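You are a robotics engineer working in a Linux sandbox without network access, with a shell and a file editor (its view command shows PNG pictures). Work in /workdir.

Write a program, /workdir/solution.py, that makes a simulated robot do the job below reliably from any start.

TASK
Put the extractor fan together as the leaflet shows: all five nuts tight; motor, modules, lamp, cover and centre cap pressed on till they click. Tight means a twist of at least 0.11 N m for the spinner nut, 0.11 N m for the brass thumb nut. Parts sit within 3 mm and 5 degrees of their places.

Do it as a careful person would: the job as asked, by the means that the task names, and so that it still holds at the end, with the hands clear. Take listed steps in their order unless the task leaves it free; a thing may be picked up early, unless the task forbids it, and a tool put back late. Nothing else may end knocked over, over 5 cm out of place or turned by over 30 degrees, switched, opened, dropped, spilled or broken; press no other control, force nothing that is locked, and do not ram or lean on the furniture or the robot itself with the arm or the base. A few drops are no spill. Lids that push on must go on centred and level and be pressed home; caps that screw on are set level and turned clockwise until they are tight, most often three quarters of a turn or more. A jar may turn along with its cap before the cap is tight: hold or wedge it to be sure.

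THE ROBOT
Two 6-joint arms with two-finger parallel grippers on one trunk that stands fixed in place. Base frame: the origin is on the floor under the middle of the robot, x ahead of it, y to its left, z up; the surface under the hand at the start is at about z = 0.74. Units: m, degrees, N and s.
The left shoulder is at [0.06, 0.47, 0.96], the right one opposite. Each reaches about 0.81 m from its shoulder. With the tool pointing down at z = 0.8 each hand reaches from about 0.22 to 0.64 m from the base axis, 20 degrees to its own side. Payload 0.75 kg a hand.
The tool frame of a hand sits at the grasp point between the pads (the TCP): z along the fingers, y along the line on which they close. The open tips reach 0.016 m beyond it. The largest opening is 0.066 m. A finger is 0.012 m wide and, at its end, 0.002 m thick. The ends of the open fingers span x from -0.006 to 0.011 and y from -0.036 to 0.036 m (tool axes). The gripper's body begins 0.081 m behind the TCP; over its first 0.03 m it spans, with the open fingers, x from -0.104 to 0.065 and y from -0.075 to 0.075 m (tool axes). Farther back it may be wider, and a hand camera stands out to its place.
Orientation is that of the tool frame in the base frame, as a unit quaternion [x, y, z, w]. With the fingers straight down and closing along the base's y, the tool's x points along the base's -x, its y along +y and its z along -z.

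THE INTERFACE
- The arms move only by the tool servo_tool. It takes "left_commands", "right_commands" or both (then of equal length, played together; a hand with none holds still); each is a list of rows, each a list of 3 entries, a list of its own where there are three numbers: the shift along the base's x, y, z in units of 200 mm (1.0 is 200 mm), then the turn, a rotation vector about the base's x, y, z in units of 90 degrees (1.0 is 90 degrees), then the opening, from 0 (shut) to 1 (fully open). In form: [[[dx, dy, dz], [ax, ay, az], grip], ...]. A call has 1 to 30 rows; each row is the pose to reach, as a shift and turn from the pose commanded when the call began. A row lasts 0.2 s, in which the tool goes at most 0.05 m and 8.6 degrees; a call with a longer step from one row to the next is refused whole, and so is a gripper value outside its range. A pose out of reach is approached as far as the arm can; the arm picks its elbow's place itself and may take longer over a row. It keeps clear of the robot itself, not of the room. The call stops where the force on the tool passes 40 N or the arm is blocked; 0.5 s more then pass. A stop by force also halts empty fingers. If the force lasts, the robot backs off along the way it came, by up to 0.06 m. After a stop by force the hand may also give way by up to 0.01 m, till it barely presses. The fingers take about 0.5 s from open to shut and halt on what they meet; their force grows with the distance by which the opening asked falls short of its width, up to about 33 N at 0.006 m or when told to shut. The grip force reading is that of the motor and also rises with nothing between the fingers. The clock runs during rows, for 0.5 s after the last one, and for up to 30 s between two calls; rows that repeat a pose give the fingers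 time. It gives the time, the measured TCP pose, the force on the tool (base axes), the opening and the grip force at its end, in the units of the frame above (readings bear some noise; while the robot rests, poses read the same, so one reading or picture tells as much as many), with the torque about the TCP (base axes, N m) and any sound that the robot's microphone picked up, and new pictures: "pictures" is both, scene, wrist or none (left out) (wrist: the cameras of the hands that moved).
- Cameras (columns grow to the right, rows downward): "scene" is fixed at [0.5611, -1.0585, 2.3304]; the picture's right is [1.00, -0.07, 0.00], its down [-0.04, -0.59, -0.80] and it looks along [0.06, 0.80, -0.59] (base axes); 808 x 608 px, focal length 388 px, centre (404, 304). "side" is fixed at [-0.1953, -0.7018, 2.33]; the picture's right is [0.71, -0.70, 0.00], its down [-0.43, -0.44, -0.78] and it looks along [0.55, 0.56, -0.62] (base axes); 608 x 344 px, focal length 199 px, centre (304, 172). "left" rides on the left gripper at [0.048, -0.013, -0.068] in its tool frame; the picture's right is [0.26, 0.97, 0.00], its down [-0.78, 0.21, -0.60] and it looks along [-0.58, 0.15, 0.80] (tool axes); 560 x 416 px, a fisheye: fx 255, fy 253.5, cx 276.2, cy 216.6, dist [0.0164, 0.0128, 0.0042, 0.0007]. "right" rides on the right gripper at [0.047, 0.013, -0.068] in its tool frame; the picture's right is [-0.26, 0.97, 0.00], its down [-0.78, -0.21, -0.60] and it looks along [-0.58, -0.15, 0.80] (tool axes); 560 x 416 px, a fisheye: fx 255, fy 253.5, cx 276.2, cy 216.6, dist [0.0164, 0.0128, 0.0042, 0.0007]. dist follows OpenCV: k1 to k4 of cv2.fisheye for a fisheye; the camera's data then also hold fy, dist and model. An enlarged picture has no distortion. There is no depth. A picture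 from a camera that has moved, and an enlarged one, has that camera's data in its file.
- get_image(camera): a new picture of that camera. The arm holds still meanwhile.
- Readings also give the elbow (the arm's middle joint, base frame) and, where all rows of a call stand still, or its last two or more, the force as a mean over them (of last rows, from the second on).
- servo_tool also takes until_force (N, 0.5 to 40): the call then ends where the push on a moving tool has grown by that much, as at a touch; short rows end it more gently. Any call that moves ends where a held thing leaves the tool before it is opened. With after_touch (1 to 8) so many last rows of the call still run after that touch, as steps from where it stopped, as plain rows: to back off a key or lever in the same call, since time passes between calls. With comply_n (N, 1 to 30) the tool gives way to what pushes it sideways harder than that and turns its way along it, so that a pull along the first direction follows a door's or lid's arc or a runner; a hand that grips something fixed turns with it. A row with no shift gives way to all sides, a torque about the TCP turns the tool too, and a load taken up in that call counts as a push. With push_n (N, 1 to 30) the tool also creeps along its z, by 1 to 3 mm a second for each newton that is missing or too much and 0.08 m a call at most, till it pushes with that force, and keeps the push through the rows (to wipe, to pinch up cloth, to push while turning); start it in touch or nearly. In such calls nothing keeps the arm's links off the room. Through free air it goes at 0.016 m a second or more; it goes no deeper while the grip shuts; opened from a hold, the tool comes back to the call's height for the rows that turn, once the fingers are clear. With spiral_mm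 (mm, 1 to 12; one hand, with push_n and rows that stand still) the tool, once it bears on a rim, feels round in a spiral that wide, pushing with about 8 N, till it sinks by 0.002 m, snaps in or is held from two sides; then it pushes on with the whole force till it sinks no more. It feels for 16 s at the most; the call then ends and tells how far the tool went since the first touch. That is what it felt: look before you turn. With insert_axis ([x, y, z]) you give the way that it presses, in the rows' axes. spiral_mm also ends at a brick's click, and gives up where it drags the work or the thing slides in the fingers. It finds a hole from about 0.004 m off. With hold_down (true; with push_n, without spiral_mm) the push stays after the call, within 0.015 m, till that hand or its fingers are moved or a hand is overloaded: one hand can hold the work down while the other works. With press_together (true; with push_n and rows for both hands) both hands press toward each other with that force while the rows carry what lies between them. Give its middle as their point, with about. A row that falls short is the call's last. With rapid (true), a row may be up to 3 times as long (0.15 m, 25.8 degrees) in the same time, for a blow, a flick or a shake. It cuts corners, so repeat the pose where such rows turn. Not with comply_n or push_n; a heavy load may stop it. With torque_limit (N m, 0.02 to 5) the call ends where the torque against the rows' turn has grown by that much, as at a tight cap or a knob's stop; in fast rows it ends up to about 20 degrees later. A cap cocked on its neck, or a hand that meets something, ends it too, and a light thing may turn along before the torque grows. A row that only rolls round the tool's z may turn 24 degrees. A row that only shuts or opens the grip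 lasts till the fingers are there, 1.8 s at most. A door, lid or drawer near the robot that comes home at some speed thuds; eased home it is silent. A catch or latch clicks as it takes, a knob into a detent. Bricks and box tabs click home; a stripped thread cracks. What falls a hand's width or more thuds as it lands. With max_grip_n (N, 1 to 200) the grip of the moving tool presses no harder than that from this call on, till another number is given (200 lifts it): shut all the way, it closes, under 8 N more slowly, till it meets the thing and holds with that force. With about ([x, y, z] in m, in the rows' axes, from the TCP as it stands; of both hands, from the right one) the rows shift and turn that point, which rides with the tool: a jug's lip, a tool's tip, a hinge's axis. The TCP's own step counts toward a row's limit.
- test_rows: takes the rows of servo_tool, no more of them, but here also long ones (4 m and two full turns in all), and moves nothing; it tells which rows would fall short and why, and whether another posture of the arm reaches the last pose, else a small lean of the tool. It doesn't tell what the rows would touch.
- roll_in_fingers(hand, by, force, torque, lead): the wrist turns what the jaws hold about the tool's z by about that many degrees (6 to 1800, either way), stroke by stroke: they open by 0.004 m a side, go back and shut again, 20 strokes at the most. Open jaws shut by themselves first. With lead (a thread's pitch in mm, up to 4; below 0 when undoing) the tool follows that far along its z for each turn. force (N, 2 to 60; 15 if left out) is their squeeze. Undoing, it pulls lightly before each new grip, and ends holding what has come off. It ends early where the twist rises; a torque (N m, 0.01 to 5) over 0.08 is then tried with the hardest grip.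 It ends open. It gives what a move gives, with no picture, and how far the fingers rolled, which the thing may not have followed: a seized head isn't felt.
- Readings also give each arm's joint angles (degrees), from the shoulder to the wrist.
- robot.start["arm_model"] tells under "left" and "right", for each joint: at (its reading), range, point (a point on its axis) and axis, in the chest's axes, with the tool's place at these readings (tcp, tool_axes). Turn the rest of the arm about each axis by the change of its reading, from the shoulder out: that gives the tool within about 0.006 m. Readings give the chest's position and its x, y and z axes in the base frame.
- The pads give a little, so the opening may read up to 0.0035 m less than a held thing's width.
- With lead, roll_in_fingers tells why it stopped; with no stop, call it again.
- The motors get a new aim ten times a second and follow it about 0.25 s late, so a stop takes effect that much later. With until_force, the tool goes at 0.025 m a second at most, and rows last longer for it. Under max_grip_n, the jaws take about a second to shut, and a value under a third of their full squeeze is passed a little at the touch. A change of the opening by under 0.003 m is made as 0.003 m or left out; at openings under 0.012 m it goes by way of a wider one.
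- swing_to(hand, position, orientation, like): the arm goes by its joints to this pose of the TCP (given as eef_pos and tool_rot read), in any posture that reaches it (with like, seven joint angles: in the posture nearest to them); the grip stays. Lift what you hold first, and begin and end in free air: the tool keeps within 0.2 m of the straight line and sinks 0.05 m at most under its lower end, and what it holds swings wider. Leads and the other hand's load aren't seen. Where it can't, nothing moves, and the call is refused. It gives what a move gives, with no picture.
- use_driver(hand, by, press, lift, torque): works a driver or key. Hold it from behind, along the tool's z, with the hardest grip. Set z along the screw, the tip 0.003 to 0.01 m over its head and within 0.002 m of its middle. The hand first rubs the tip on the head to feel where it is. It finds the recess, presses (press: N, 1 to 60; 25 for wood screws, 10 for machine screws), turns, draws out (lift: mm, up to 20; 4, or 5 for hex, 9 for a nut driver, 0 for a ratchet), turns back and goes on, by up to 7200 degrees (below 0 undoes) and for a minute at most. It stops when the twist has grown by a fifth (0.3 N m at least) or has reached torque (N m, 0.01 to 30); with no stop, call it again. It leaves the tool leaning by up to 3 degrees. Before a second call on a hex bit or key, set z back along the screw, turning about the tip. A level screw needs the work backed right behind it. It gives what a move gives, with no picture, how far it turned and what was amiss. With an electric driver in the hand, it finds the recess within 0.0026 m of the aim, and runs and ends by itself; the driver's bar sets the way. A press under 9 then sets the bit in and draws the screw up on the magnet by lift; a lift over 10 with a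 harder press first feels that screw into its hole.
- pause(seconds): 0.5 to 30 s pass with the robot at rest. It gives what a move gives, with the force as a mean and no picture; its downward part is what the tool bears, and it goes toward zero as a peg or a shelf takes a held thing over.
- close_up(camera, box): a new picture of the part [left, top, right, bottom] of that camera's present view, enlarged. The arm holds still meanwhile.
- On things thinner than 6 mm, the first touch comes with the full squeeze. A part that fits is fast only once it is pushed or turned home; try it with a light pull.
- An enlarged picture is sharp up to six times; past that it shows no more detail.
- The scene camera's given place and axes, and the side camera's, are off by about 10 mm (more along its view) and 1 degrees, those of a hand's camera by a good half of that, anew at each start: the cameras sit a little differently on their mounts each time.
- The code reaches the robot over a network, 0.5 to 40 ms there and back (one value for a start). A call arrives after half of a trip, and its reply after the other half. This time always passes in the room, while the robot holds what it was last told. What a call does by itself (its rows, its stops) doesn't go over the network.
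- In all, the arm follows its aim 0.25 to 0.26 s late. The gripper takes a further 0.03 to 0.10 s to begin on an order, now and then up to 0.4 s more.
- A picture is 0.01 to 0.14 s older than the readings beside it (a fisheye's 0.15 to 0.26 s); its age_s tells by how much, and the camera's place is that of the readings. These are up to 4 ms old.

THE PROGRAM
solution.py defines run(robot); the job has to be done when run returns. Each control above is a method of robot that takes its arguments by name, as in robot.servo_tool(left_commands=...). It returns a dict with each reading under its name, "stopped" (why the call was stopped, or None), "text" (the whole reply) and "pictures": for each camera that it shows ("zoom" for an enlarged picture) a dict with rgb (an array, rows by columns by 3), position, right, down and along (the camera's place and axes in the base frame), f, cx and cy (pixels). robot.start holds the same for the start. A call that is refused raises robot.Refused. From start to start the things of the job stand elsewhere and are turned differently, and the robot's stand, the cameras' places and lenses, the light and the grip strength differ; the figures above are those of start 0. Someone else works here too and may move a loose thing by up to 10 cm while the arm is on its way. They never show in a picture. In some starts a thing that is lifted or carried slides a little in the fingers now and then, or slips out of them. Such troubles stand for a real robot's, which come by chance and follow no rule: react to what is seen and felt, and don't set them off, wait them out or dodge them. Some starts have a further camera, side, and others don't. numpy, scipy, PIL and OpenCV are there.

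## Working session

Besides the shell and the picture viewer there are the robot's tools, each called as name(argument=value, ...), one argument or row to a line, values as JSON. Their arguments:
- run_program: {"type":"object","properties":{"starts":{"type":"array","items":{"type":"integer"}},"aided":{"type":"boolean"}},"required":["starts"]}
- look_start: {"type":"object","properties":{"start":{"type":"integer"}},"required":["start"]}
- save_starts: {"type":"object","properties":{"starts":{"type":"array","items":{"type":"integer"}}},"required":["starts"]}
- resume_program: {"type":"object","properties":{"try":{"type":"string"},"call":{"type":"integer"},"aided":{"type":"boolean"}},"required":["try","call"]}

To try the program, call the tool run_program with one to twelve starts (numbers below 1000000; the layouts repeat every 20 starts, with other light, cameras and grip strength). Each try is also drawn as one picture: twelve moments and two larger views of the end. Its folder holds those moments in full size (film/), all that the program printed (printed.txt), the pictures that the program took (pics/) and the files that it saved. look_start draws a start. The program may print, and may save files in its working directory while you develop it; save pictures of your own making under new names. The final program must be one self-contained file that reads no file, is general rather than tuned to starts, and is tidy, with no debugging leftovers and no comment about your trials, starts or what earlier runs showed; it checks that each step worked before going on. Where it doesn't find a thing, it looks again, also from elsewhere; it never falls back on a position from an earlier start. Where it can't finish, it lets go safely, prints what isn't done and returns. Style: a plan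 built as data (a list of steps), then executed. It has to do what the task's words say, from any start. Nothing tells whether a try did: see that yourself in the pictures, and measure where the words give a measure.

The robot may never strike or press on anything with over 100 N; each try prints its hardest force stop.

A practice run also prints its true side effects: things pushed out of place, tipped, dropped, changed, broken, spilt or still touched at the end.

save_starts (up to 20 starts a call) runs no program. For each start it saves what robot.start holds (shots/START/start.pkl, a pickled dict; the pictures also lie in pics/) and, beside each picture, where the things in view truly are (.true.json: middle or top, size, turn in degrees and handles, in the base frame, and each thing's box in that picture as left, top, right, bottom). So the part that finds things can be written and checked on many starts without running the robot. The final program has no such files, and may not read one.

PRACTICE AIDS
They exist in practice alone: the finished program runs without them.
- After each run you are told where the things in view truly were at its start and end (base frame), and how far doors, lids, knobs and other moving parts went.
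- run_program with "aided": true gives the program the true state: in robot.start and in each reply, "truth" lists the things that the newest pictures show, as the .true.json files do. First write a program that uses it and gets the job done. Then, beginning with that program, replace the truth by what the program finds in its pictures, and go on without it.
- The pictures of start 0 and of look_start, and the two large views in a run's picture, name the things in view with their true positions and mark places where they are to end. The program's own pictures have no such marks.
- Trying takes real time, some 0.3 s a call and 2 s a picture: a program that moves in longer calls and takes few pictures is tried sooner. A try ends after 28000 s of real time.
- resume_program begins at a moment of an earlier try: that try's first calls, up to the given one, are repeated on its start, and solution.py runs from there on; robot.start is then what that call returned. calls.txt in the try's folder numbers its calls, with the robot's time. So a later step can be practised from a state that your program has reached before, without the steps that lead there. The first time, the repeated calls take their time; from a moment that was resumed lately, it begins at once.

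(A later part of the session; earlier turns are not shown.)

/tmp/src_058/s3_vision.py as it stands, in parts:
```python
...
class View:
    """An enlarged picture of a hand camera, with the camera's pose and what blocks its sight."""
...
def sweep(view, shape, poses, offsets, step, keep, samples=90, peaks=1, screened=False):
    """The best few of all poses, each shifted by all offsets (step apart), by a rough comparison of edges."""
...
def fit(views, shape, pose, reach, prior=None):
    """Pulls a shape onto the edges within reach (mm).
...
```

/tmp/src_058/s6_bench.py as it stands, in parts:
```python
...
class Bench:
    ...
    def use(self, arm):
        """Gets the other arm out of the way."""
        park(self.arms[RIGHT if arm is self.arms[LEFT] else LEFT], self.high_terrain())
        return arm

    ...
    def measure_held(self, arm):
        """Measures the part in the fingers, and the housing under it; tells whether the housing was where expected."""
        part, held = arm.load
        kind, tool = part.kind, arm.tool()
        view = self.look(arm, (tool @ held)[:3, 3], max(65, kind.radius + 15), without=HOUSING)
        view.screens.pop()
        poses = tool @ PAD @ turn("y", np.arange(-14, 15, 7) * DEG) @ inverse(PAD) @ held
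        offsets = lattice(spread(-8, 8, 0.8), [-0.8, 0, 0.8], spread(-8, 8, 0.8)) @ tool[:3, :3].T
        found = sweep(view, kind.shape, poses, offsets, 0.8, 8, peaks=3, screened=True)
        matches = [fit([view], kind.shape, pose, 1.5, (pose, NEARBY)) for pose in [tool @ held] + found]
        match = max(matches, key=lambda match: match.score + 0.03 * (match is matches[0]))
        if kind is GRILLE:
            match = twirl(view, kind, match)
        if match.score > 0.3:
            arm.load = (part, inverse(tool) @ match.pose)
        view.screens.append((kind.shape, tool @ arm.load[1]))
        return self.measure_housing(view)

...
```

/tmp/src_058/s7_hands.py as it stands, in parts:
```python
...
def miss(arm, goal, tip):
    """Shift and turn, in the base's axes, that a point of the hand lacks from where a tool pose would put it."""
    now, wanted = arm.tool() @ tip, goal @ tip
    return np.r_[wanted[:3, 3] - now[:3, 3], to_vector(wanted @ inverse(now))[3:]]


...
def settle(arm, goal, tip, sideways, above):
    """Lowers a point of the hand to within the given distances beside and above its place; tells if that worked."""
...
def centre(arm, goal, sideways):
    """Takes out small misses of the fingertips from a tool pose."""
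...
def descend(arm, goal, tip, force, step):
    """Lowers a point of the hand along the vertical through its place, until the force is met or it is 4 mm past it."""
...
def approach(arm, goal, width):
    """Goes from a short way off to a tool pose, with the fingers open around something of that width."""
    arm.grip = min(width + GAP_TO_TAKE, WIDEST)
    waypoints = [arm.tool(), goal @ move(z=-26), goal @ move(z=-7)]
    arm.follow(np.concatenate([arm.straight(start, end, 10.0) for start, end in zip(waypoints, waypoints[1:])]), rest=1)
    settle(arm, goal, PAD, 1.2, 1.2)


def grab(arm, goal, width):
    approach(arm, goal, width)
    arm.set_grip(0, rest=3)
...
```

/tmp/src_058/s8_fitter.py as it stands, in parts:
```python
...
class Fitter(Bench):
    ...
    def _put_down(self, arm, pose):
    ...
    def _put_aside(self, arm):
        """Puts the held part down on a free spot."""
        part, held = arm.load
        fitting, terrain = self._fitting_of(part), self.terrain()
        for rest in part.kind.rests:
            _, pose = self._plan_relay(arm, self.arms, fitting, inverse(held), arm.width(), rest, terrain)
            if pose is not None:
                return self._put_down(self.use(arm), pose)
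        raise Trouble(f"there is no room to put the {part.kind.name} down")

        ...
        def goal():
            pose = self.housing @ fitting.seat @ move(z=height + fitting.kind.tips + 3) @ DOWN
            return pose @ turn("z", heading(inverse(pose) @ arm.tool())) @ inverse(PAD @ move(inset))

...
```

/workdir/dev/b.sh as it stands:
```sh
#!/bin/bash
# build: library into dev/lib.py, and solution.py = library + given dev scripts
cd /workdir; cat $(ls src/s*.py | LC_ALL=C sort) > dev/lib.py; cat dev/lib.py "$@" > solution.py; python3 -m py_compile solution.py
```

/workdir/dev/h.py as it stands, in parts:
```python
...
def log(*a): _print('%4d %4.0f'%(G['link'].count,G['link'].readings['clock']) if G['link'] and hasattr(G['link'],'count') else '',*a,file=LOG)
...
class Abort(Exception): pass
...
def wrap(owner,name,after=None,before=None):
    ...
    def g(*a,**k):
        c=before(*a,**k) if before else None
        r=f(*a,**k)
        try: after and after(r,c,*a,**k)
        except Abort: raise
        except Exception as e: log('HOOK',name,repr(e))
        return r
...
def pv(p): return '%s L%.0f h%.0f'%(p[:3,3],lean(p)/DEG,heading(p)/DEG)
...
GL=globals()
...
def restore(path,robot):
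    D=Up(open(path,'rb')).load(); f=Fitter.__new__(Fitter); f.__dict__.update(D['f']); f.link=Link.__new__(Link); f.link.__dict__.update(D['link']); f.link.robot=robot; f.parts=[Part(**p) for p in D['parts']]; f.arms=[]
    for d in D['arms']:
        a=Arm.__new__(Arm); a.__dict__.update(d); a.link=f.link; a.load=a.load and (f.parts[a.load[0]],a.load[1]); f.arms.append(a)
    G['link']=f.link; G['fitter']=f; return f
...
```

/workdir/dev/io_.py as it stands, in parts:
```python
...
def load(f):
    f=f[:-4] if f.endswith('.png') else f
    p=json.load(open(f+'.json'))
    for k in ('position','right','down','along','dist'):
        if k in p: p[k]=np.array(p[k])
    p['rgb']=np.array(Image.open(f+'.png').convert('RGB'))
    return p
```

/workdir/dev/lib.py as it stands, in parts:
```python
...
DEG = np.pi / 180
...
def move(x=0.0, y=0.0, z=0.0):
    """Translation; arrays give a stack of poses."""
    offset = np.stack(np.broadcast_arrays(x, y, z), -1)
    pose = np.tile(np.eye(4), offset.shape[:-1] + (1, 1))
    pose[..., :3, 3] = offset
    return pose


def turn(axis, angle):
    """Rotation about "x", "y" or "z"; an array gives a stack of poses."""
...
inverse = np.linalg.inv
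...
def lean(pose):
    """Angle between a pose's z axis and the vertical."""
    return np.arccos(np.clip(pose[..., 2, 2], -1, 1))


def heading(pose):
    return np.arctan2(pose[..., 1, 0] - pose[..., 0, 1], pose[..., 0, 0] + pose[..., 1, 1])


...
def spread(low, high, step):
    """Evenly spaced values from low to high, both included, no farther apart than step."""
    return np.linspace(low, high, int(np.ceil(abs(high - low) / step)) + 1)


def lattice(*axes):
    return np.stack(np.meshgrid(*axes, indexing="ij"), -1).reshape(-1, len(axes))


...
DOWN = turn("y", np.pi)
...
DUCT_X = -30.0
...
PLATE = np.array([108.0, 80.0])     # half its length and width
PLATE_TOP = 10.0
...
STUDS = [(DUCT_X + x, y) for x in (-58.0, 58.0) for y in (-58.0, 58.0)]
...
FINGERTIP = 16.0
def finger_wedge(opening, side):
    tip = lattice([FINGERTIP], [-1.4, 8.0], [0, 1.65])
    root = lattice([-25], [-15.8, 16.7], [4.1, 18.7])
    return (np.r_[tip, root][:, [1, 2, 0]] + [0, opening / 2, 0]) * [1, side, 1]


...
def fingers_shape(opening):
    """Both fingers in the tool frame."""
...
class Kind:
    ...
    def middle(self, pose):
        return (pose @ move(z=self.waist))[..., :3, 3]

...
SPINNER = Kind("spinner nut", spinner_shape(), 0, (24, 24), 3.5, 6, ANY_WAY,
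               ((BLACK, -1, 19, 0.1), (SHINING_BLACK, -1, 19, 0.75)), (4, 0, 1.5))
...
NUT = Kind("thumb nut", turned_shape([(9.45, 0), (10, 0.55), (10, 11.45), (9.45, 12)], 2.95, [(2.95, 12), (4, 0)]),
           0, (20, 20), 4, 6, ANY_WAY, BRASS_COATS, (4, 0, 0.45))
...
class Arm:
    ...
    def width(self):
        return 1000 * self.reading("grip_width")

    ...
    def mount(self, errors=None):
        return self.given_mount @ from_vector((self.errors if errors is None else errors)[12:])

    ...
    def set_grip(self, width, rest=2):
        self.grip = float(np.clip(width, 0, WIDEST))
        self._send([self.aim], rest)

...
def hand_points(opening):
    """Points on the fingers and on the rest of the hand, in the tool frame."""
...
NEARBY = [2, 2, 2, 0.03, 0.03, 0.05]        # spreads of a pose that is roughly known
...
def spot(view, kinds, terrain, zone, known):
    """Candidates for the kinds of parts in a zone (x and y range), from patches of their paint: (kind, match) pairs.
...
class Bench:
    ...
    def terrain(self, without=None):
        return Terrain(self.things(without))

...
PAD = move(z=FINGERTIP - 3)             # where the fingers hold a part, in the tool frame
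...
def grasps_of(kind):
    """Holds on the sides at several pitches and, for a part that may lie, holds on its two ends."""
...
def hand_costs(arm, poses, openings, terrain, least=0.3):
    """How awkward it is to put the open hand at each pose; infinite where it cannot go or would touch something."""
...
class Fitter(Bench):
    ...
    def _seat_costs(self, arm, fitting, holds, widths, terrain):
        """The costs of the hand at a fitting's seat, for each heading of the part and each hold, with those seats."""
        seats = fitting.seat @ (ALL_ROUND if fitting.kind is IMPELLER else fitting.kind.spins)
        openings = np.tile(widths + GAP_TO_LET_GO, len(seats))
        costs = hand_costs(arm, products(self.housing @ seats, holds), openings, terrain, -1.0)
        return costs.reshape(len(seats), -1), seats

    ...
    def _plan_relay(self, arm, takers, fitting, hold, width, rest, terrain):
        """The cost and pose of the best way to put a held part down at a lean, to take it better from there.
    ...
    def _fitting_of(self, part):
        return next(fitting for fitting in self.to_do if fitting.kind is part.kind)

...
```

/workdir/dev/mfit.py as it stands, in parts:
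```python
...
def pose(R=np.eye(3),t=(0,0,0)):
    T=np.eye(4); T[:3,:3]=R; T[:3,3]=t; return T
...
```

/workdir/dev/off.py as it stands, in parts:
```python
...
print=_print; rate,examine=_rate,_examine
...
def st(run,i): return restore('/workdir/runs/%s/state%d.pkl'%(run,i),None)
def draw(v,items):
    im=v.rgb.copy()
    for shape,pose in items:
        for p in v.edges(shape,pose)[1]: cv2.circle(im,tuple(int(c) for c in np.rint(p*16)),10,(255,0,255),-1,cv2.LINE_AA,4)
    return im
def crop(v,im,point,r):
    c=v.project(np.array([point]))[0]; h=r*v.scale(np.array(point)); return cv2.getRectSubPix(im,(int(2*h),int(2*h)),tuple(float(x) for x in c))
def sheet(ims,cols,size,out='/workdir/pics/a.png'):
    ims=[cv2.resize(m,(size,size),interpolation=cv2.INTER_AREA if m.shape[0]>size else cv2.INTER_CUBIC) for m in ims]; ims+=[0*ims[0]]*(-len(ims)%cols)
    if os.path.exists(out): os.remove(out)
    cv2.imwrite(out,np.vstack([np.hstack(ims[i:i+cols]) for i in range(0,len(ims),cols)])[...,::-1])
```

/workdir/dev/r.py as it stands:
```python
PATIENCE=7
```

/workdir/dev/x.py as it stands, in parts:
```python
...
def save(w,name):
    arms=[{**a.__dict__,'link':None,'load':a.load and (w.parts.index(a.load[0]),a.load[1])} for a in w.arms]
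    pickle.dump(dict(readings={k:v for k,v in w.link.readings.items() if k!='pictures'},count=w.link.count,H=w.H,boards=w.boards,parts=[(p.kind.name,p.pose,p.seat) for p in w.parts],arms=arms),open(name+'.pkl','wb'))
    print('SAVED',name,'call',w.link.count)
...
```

```bash
cd /workdir; cat > /tmp/t1.py <<'EOF'
exec(open('/workdir/dev/off.py').read())
f=restore('/workdir/runs/062_start255/trouble0.pkl',None)
arm=f.arms[0]; part=next(p for p in f.parts if p.kind is SPINNER); fit_=f._fitting_of(part)
held=inverse(grasps_of(SPINNER).poses[0]); arm.load=(part,held); T=f.terrain()
for dz in (0,-2,-3,-4,-5):
    h=move(z=dz)@held
    c,seats=f._seat_costs(arm,fit_,inverse(h)[None],np.array([22.5]),T)
    print(dz,h[2,3]-FINGERTIP,'seat',c.min(),[f._plan_relay(arm,f.arms,fit_,inverse(h),22.5,r,T)[0] for r in part.kind.rests])
for ang in (8,-8,14,-14):
    h=PAD@turn('y',ang*DEG)@inverse(PAD)@move(z=-1)@held
    c,seats=f._seat_costs(arm,fit_,inverse(h)[None],np.array([22.5]),T)
    print('tilt',ang,'seat',c.min(),[f._plan_relay(arm,f.arms,fit_,inverse(h),22.5,r,T)[0] for r in part.kind.rests])
print(finger_wedge(20,1))
f=st('059_start148',19)
part=next(p for p in f.parts if p.kind is NUT and not p.done)
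print(pv(f.housing),PLATE,PLATE_TOP,DUCT_X,STUDS)
f.housing=move(445,79,740)@turn('z',-1*DEG); part.pose=move(485,103,750)
T=f.terrain(part); g=grasps_of(NUT); tools=part.pose@g.poses
for gap in (14,8,5):
    fing,body=hand_points(round(20+gap))
    tight,loose=T.gap(tools,fing),T.gap(tools,body,True)
    i=np.argsort(-np.minimum(tight,loose))[:4]
    print(gap,[(round(tight[k],1),round(loose[k],1),round(g.pitches[k]/DEG),g.lifts[k],round(heading(tools[k])/DEG)) for k in i],[np.isfinite(hand_costs(a,tools,20+gap,T)).sum() for a in f.arms])
EOF
time python3 /tmp/t1.py; rm -f pics/a.png; python3 -c "
from PIL import Image
n=['1005','1021','1032','1034','1036','1038','1042','1045']
o=Image.new('RGB',(1520,760))
for i,k in enumerate(n): o.paste(Image.open(f'runs/061_start248/pics/{k}_zoom.png').convert('RGB').resize((380,380)),(380*(i%4),380*(i//4)))
o.save('pics/a.png')"
```

```text
0 3.5 seat 0.8395485637901858 [np.float64(1.4749312535559647), inf, inf]
-2 1.5 seat 0.8296921427428959 [np.float64(1.4749555653573543), inf, inf]
-3 0.5 seat 0.8252757443735987 [np.float64(1.4749657330641208), inf, inf]
-4 -0.5 seat 0.9091505172225629 [inf, inf, inf]
-5 -1.5 seat inf [inf, inf, inf]
tilt 8 seat 0.032904876981393286 [np.float64(1.4825022022095196), inf, inf]
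tilt -8 seat 0.16236100363221675 [np.float64(1.5109276702636176), inf, inf]
tilt 14 seat 0.0 [np.float64(1.5140665694791875), inf, inf]
tilt -14 seat 0.06216268571965496 [np.float64(1.572955922302338), inf, inf]
[[ -1.4  10.   16. ]
 [ -1.4  11.7  16. ]
 [  8.   10.   16. ]
 [  8.   11.7  16. ]
 [-15.8  14.1 -25. ]
 [-15.8  28.7 -25. ]
 [ 16.7  14.1 -25. ]
 [ 16.7  28.7 -25. ]]
[347.7 137.3 740. ] L0 h-114 [108.  80.] 10.0 -30.0 [(-88.0, -58.0), (-88.0, 58.0), (28.0, -58.0), (28.0, 58.0)]
14 [(np.float64(-20.8), np.float64(17.2), -28, np.float64(4.0), 180), (np.float64(-20.8), np.float64(14.8), 28, np.float64(4.0), 0), (np.float64(-22.4), np.float64(19.9), 20, np.float64(4.0), -18), (np.float64(-22.5), np.float64(15.4), -28, np.float64(2.0), 180)] [np.int64(0), np.int64(0)]
8 [(np.float64(-15.7), np.float64(19.9), 20, np.float64(4.0), 0), (np.float64(-18.8), np.float64(7.0), -20, np.float64(4.0), 180), (np.float64(-19.3), np.float64(15.4), -28, np.float64(2.0), 180), (np.float64(-19.7), np.float64(13.1), 28, np.float64(2.0), 0)] [np.int64(0), np.int64(0)]
5 [(np.float64(-15.4), np.float64(7.0), -20, np.float64(4.0), 180), (np.float64(-15.7), np.float64(19.9), 20, np.float64(4.0), 0), (np.float64(-17.5), np.float64(18.0), 20, np.float64(2.0), 0), (np.float64(-19.3), np.float64(15.4), -28, np.float64(2.0), 180)] [np.int64(0), np.int64(0)]
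real	0m1.577s
user	0m1.721s
sys	0m0.117s
```

View /workdir/pics/a.png

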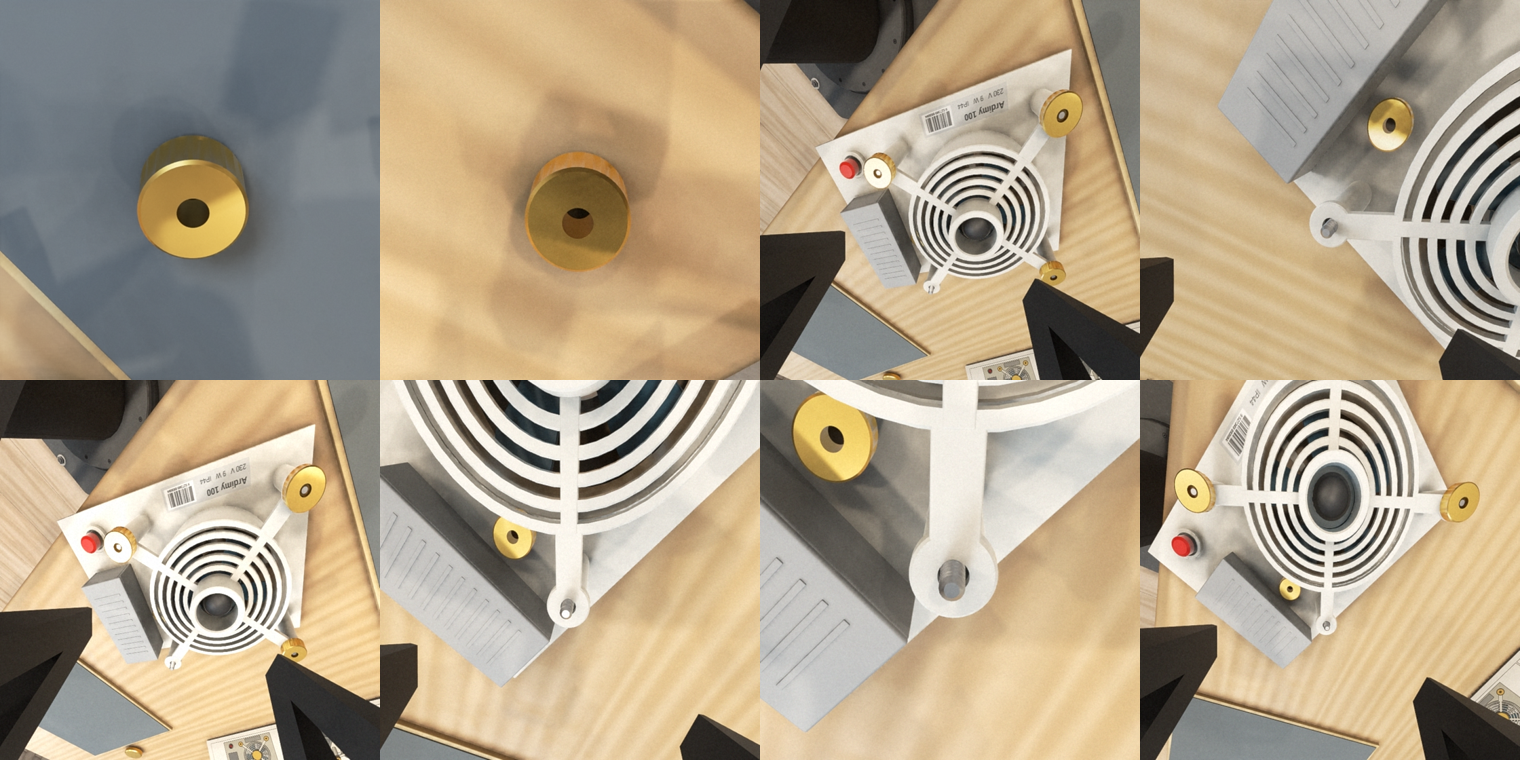

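```bash
cd /workdir; grep -h "grab miss" runs/05[5679]_start*/log.txt runs/062*/log.txt | sed 's/.*grab miss \[//; s/\] w//' | awk '{n++; if($3>1.5){a++; print $3, $4}} END{print n,a}' | sort -n | tr '\n' ';'; echo; grep -h -B2 "grab miss \[[^]]* [2-9]\.[0-9 ]*\] w" runs/05[5679]_start*/log.txt | cut -c1-120 | tail -30; diff /tmp/src_057/s7_hands.py src/s7_hands.py | head -60
```

```text
1.6 18.9;1.6 2.6;1.6 2.6;1.6 32.9;1.6 40.7;1.7 18.1;1.7 18.5;1.7 2.5;1.8 18.8;1.8 3.2;1.8 32.9;1.8 40.2;1.9 22.4;2. 12.8;2. 18.1;2. 23.0;2. 40.6;2.1 18.7;2.1 18.9;2.1 3.1;2.1 41.3;2.2 40.7;2.3 18.6;2.3 2.6;2.3 40.3;2.4 3.5;2.5 2.4;2.6 18.7;2.6 20.9;2.7 18.6;3. 22.9;3.6 18.9;4.1 3.6;850 33;
  82  158    settle False [2.7 1.6 4.1] F 0.5 n 2
  83  160   grab miss [2.6 2.4 4.1] w 3.6
--
 160  265   hold left pitch 0 lean 0 w 24.0  0.1s
 164  270    settle False [-1.3 -0.4  2.6] F 1.8 n 3
 165  271   grab miss [-0.5 -1.   3. ] w 22.9
--
 375  543   hold left pitch 10 lean 10 w 42.0  0.0s
 380  548    settle False [ 2.  -0.1  2.4] F 3.9 n 4
 381  550   grab miss [ 1.  -0.5  2.2] w 40.7
--
 269  407   hold right pitch 10 lean 10 w 22.0  0.0s
 274  412    settle False [1.4 1.9 2.5] F 3.1 n 4
 275  414   grab miss [1.2 2.2 2.6] w 20.9
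--
 384  544   hold left pitch 0 lean 0 w 20.0  0.1s
 389  550    settle False [ 2.5 -0.2  2.6] F 3.5 n 4
 390  551   grab miss [ 2.3 -0.2  2.6] w 18.7
--
 651  944   hold right pitch 0 lean 0 w 20.0  0.1s
 656  950    settle False [1.7 0.2 1.9] F 4.5 n 4
 657  951   grab miss [1.4 0.1 2.1] w 18.9
--
  70  136   housing 0.69 [-0.  -0.1  0.1] [ 0.  -0.  -0.1]
  72  139    settle False [ 0.7 -3.5  2.1] F 2.5 n 1
  73  141   grab miss [ 0.8 -3.2  2.3] w 2.6
--
 859 1274   hold right pitch 20 lean 20 w 42.0 relay [277.3   0.  740.3] L0 h72 0.9s
 865 1282    settle False [2.  0.2 1.9] F 4.9 n 5
 866 1283   grab miss [2.1 0.1 2.3] w 40.3
3,5c3,6
< PAD = move(z=FINGERTIP - 3)
< STANDOFF = 38.0
< GAP_TO_TAKE, GAP_TO_LET_GO = 14.0, 9.0
---
> PAD = move(z=FINGERTIP - 3)             # where the fingers hold a part, in the tool frame
> FROM_ABOVE = DOWN @ inverse(PAD)        # the tool's pose when it holds a point with the fingers straight down
> STANDOFF = 38.0                         # how far off a hold the hand stops to look
> GAP_TO_TAKE, GAP_TO_LET_GO = 14.0, 9.0  # how much wider than a part the fingers open
24c25,26
<     pitches = [10, 20, 28] + [36, 44, 52, 70, 90, 110] * (LYING in kind.rests) + [128, 136, 144, 170] * (UPSIDE_DOWN in kind.rests)
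---
>     pitches_for = {UPRIGHT: [10, 20, 28], LYING: [36, 44, 52, 70, 90, 110], UPSIDE_DOWN: [128, 136, 144, 170]}
>     pitches = [pitch for rest in kind.rests for pitch in pitches_for[rest]]
55c57
<     poses = move(*np.moveaxis(points, -1, 0)) @ turn("z", np.arctan2(offset[..., 1], offset[..., 0])) @ DOWN @ inverse(PAD)
---
>     poses = move(*np.moveaxis(points, -1, 0)) @ turn("z", np.arctan2(offset[..., 1], offset[..., 0])) @ FROM_ABOVE
```

```bash
cd /workdir; cat > /tmp/t2.py <<'EOF'
exec(open('/workdir/dev/off.py').read())
import json
ims=[]
for s,n in ((239,'195'),(235,'239')):
    f=st('062_start%d'%s,10); arm=f.arms[0]
    j=json.load(open(f'/workdir/runs/061_start{s}/pics/{n}_zoom.json'))
    rgb=cv2.imread(f'/workdir/runs/061_start{s}/pics/{n}_zoom.png')[...,::-1].copy()
    if s==239: print(j)
    tool=move(340,20,860)@DOWN
    import inspect as I
    if s==239: print(open('/workdir/src/s3_vision.py').read().split('class View')[1][:1500])
    v=View(dict(j,rgb=rgb),tool@arm.mount(),[(fingers_shape(22),tool)],arm.neutral)
    kind=SPINNER
    for dz0 in (0,-1.5,1):
        held=move(z=dz0)@inverse(grasps_of(kind).poses[0])
        poses = tool @ PAD @ turn("y", np.arange(-14, 15, 7) * DEG) @ inverse(PAD) @ held
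        offsets = lattice(spread(-8, 8, 0.8), [-0.8, 0, 0.8], spread(-8, 8, 0.8)) @ tool[:3, :3].T
        found = sweep(v, kind.shape, poses, offsets, 0.8, 8, peaks=3, screened=True)
        ms = [fit([v], kind.shape, pose, 1.5, (pose, NEARBY)) for pose in [tool @ held] + found]
        print(s,dz0,' | '.join('%.2f %s L%.0f'%(m.score,(inverse(tool)@m.pose)[:3,3],lean(DOWN@inverse(tool)@m.pose)/DEG) for m in ms))
        if dz0==0:
            b=max(ms,key=lambda m:m.score)
            ims+=[crop(v,draw(v,[(kind.shape,m.pose)]),kind.middle(m.pose),28) for m in (ms[0],b)]
sheet(ims,4,380)
EOF
time python3 /tmp/t2.py 2>&1 | cut -c1-420
```

```text
{'position': [0.3618, -0.0213, 0.915], 'right': [-0.9214, -0.3881, 0.0208], 'down': [-0.2919, 0.7264, 0.6223], 'along': [-0.2566, 0.5674, -0.7825], 'f': 341.5, 'cx': 303.2, 'cy': 391.1, 'age_s': 0.2}
:
    """An enlarged picture of a hand camera, with the camera's pose and what blocks its sight."""

    def __init__(self, picture, pose, screens, neutral):
        self.focal = float(picture["f"])
        self.centre = np.array([picture["cx"], picture["cy"]]) - 0.5
        self.rgb = np.ascontiguousarray(picture["rgb"][..., :3])
        self.size = np.array(self.rgb.shape[1::-1])
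        self.pose = pose
        self.screens = screens
        self.neutral = neutral
        self._develop(self.rgb)

    def _develop(self, rgb):
        self.lab = cv2.GaussianBlur(cv2.cvtColor(rgb.astype(np.float32) / 255, cv2.COLOR_RGB2Lab), (0, 0), 0.9)
        self._fields, self._paints = {}, {}

    def without_print(self):
        """The same view with small dark marks wiped out."""
        view = copy(self)
        view._develop(cv2.medianBlur(cv2.morphologyEx(self.rgb, cv2.MORPH_CLOSE, np.ones((9, 9))), 9))
        return view

    def pixels(self, points):
        """Pixels of points given in the camera's frame."""
        return self.centre + self.focal * points[..., :2] / np.maximum(points[..., 2:], 1.0)

    def project(self, points):
        return self.pixels(apply(inverse(self.pose), points))

    def shows(self, points):
        """Which points lie in the picture and behind none of its screens."""
        pixels = self.project(points)
        seen = ((pixels > 3) & (pixels < self.size - 4)).all(1)
        for shape, pose in self.screens:
            local = inverse(pose)
       
239 0 0.63 [ 1.3  0.2 18.7] L0 | 0.64 [ 1.9 -0.1 15. ] L17 | 0.64 [ 1.8 -0.  15.2] L17 | 0.64 [ 1.9 -0.1 14.8] L17 | 0.53 [ 1.4  0.1 17.3] L7 | 0.63 [ 1.3  0.2 18.7] L0 | 0.63 [ 1.2  0.2 18.9] L0 | 0.53 [ 1.3  0.1 17.4] L7 | 0.53 [ 1.3  0.1 17.7] L5
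239 -1.5 0.63 [ 1.3  0.2 18.6] L0 | 0.64 [ 1.9 -0.1 14.9] L17 | 0.64 [ 1.8 -0.  15.2] L17 | 0.53 [ 1.4  0.1 17.2] L7 | 0.59 [-0.2  0.2 21.8] L17 | 0.53 [ 1.4  0.1 17.3] L7 | 0.54 [ 1.3  0.1 17.4] L6 | 0.63 [ 1.3  0.2 18.7] L0 | 0.63 [ 1.2  0.2 18.9] L0
239 1 0.63 [ 1.3  0.2 18.8] L0 | 0.64 [ 1.9 -0.1 15. ] L17 | 0.64 [ 1.8 -0.  15.1] L17 | 0.64 [ 1.9 -0.1 14.8] L17 | 0.53 [ 1.4  0.1 17.3] L7 | 0.63 [ 1.3  0.2 18.7] L0 | 0.46 [ 0.7 -0.1 18.3] L5 | 0.53 [ 1.4  0.1 17.1] L7 | 0.51 [ 1.5  0.2 19. ] L3
235 0 0.54 [ 1.3  0.3 15.4] L1 | 0.44 [ 1.7  0.  12.3] L15 | 0.39 [ 0.9 -0.1 13.6] L13 | 0.47 [ 1.8 -0.  12. ] L16 | 0.49 [ 1.2  0.1 14.2] L7 | 0.50 [ 1.1  0.2 14.5] L7 | 0.54 [ 1.4  0.3 15. ] L1 | 0.54 [ 1.3  0.3 15.2] L1 | 0.37 [-0.2 -0.1 16.5] L6
235 -1.5 0.54 [ 1.3  0.3 15.2] L1 | 0.44 [ 1.6  0.  12.5] L14 | 0.47 [ 1.8 -0.  11.9] L16 | 0.44 [ 1.6  0.  12.4] L15 | 0.49 [ 1.2  0.1 14.2] L7 | 0.54 [ 1.4  0.3 15.1] L1 | 0.54 [ 1.4  0.3 14.9] L1 | 0.49 [ 1.1  0.2 14.4] L7 | 0.37 [-0.2 -0.1 16.5] L6
235 1 0.54 [ 1.2  0.4 15.4] L1 | 0.45 [ 1.7  0.  12.3] L15 | 0.47 [ 1.8 -0.  11.9] L16 | 0.44 [ 1.6  0.  12.4] L15 | 0.49 [ 1.2  0.1 14.2] L7 | 0.50 [ 1.1  0.1 14.3] L7 | 0.54 [ 1.3  0.3 15.2] L1 | 0.54 [ 1.4  0.3 15. ] L1 | 0.50 [ 1.   0.2 14.7] L6
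real	0m0.943s
user	0m1.035s
sys	0m0.048s
```

View /workdir/pics/a.png

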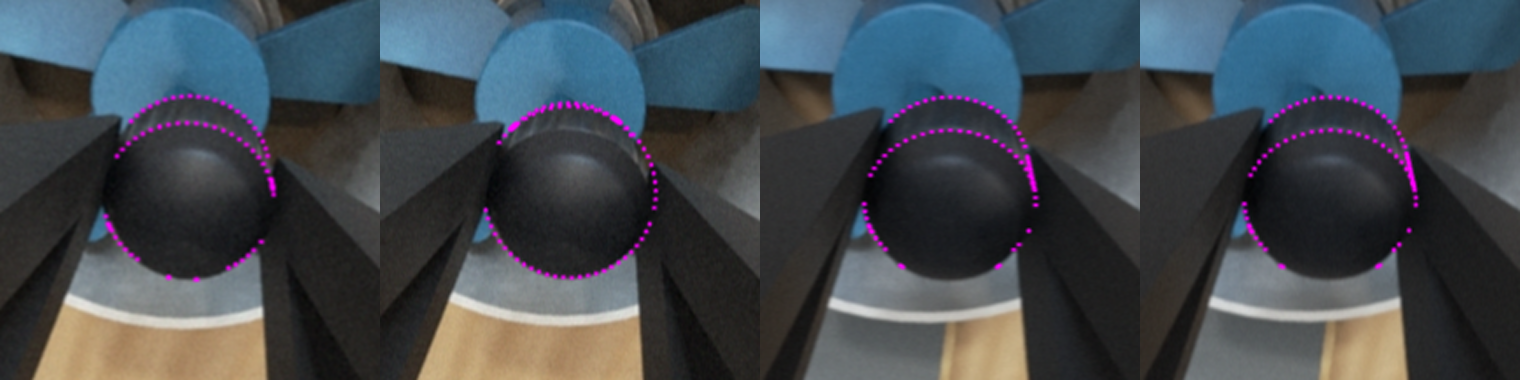

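```bash
cd /workdir; cp -r src /tmp/src_061; cat > /tmp/e.py <<'EOF'
def rep(path,a,b):
    s=open(path).read(); assert s.count(a)==1,(path,a,s.count(a)); open(path,'w').write(s.replace(a,b))
rep('src/s8_fitter.py','''        """Puts the held part down on a free spot."""
        part, held = arm.load
        fitting, terrain = self._fitting_of(part), self.terrain()
        for rest in part.kind.rests:
            _, pose = self._plan_relay(arm, self.arms, fitting, inverse(held), arm.width(), rest, terrain)
            if pose is not None:
                return self._put_down(self.use(arm), pose)
''','''        """Puts the held part down on a free spot; if the fingertips stick out below it, it slides down the rest."""
        part, held = arm.load
        fitting, terrain = self._fitting_of(part), self.terrain()
        for slide, rest in lattice([0, 2, 4, 7, 12], part.kind.rests):
            lowered = move(z=slide) @ held
            _, pose = self._plan_relay(arm, self.arms, fitting, inverse(lowered), arm.width(), rest, terrain)
            if pose is not None:
                arm.load = (part, lowered)
                return self._put_down(self.use(arm), pose)
''')
rep('src/s7_hands.py','''    settle(arm, goal, PAD, 1.2, 1.2)

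''','''    settle(arm, goal, PAD, 1.2, 1.2)
    if miss(arm, goal, PAD)[2] > 2:
        centre(arm, goal, 2.0)

''')
rep('src/s6_bench.py','''        match = max(matches, key=lambda match: match.score + 0.03 * (match is matches[0]))
''','''        trust = 0.1 if kind is SPINNER else 0.03    # a dark dome looks much the same at any lean
        match = max(matches, key=lambda match: match.score + trust * (match is matches[0]))
''')
EOF
python3 /tmp/e.py; grep -n "def lattice" -A4 src/s1_geometry.py
cat > dev/r1.py <<'EOF'

RESUME=('062_start255',10,11); PATIENCE=6
EOF
cat > dev/x4.py <<'EOF'
_g=grab; N=[0]
def grab(arm,goal,w):
    N[0]+=1
    if N[0]==1: log('PROVOKE'); approach(arm,goal,w); descend(arm,goal@move(z=4),PAD,11,2.0); arm.set_grip(0,rest=3); log('deep',miss(arm,goal,PAD)[:3]); return
    if N[0]==2:
        _s=GL['settle']
        def s2(arm,goal,tip,*a): GL['settle']=_s; _s(arm,goal@move(z=2.6),tip,1.5,0.5)
        GL['settle']=s2
    _g(arm,goal,w)
wrap(Fitter,'_put_down',lambda r,c,s,arm,pose:log('  put down',c,pv(pose)),lambda s,arm,pose:arm.load[1][:3,3])
def _stop(*a): raise Abort
wrap(Fitter,'_insert',_stop)
EOF
dev/b.sh dev/r1.py dev/h.py dev/x4.py
```

```text
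116:def lattice(*axes):
117-    return np.stack(np.meshgrid(*axes, indexing="ij"), -1).reshape(-1, len(axes))
118-
119-
120-def products(first, second):
```

resume_program(
  try="062_start255",
  call=172,
)

```text
start 255: the program ran to its end; ended at 354 s after 48 calls; force stops 0; side effects: xf spinner is still touched; picture: runs/063_start255/film.png
truly, at the start (base frame, m): fan housing middle [0.425, -0.103, 0.779], turned 97.0 degrees; impeller middle [0.348, 0.237, 0.761], turned -85.0 degrees; fan grille middle [0.496, 0.309, 0.761], turned 132.0 degrees; fan motor middle [0.338, 0.134, 0.78], turned -88.0 degrees; spinner nut middle [0.486, 0.062, 0.758], turned -66.0 degrees; timer module middle [0.29, -0.471, 0.764], turned 78.0 degrees; humidity sensor middle [0.481, -0.357, 0.764], turned -21.0 degrees; pilot lamp middle [0.27, -0.509, 0.761], turned 4.0 degrees; terminal cover middle [0.375, -0.537, 0.767], turned 168.0 degrees; brass thumb nut middle [0.313, 0.325, 0.75], turned 179.0 degrees; brass thumb nut middle [0.56, 0.195, 0.755], turned -82.0 degrees; brass thumb nut middle [0.53, -0.289, 0.755], turned -28.0 degrees; brass thumb nut middle [0.59, -0.292, 0.746], turned 169.0 degrees; brass centre cap middle [0.446, -0.435, 0.756], turned -28.0 degrees; fan parts board middle [0.433, 0.191, 0.744], turned -85.0 degrees; fan fittings board middle [0.421, -0.418, 0.744], turned -93.0 degrees
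truly, at the end (base frame, m): fan housing middle [0.324, -0.078, 0.779], turned -79.0 degrees; impeller middle [0.318, -0.047, 0.789], turned 108.0 degrees; fan grille middle [0.496, 0.308, 0.761], turned 132.0 degrees; fan motor middle [0.318, -0.048, 0.778], turned -168.0 degrees; spinner nut middle [0.318, -0.048, 0.816], turned -68.0 degrees; timer module middle [0.29, -0.471, 0.764], turned 78.0 degrees; humidity sensor middle [0.481, -0.357, 0.764], turned -21.0 degrees; pilot lamp middle [0.27, -0.509, 0.761], turned 4.0 degrees; terminal cover middle [0.375, -0.537, 0.767], turned 168.0 degrees; brass thumb nut middle [0.313, 0.325, 0.75], turned 180.0 degrees; brass thumb nut middle [0.56, 0.195, 0.755], turned -83.0 degrees; brass thumb nut middle [0.53, -0.289, 0.755], turned -28.0 degrees; brass thumb nut middle [0.59, -0.292, 0.746], turned 169.0 degrees; brass centre cap middle [0.446, -0.435, 0.756], turned -28.0 degrees; fan parts board middle [0.433, 0.191, 0.744], turned -85.0 degrees; fan fittings board middle [0.421, -0.418, 0.744], turned -93.0 degrees
spinner nut: the left hand has no free way; trying again
spinner nut: the left hand cannot put the spinner nut on as it holds it; trying again
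ABORT
END 353.8
```

```bash
cd /workdir; d=$(ls -d runs/063*); cut -c1-170 $d/log.txt | head -70
```

```text
 172  287 == 10 tighten the spinner nut (real 238 s, cpu 1)
 172  287   hold left pitch 0 lean 0 w 24.0  0.7s
 172  287 ## spinner nut: the left hand has no free way; trying again
 174  290   hold left pitch 0 lean 0 w 24.0  1.0s
 177  303   loose spinner nut 0.55 (other way 0.31) [486.   57.9 748.8] L0 h-0 moved [0.1 0.6 1.1]
 177  303   hold left pitch 0 lean 0 w 24.0  0.7s
 177  303 PROVOKE
 180  308    settle True [-0.9  0.3  0.3] F 4.1 n 2
 187  314    descend [-1.3 -0.1  0.2] F 12.0/11.0 n 7
 188  316 deep [-1.5  0.4  4.4]
 196  326    descend [0.1 0.3 2.4] F 13.5/9.6 n 6
 198  329   put down [ 0.6  0.  17.1] [355.4 100.  749. ] L0 h0
 198  329 ## spinner nut: the left hand cannot put the spinner nut on as it holds it; trying again
 200  331   hold left pitch 0 lean 0 w 24.0  0.1s
 202  333   loose spinner nut 0.49 (other way 0.28) [354.9  99.1 749.1] L0 h0 moved [-0.4 -0.5  0.1]
 202  333   hold left pitch 0 lean 0 w 24.0  0.1s
 206  338    settle True [-0.2 -0.4  0.7] F 4.4 n 3
 207  339    centre [-0.2 -0.4  3.3] -> [-0.8  1.7  0.1] n 1
 208  340   grab miss [-1.   2.3 -0.4] w 22.9
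 210  344   housing 0.58 [ 0.   0.2 -0. ] [-0.  0.  0.]
 210  344   held 0.54 [-0.8  0.1 19.3] L0.2 slid [ 0.5  0.1 -0.7] [ 0.  -0.2  0. ] w 22.9
 215  349    settle True [-0.1 -0.3  1.2] F 3.8 n 4
 220  354    descend [-0.1 -0.  -5.6] F 13.4/10.4 n 5
 220  354   inserted [0.1 0.  5.6] L0 h0
 220  354 ABORT
 220  354 END real 327
```

```bash
cd /workdir; dev/b.sh; grep -c "harness\|pickle\|open(\|PROVOKE\|truth" solution.py; awk 'length>120' solution.py | wc -l; diff /tmp/final_060.py solution.py; cp solution.py /tmp/final_064.py
```

```text
0
0
1557c1557,1558
<         match = max(matches, key=lambda match: match.score + 0.03 * (match is matches[0]))
---
>         trust = 0.1 if kind is SPINNER else 0.03    # a dark dome looks much the same at any lean
>         match = max(matches, key=lambda match: match.score + trust * (match is matches[0]))
1704a1706,1707
>     if miss(arm, goal, PAD)[2] > 2:
>         centre(arm, goal, 2.0)
2067c2070
<         """Puts the held part down on a free spot."""
---
>         """Puts the held part down on a free spot; if the fingertips stick out below it, it slides down the rest."""
2070,2071c2073,2075
<         for rest in part.kind.rests:
<             _, pose = self._plan_relay(arm, self.arms, fitting, inverse(held), arm.width(), rest, terrain)
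---
>         for slide, rest in lattice([0, 2, 4, 7, 12], part.kind.rests):
>             lowered = move(z=slide) @ held
>             _, pose = self._plan_relay(arm, self.arms, fitting, inverse(lowered), arm.width(), rest, terrain)
2072a2077
>                 arm.load = (part, lowered)
```

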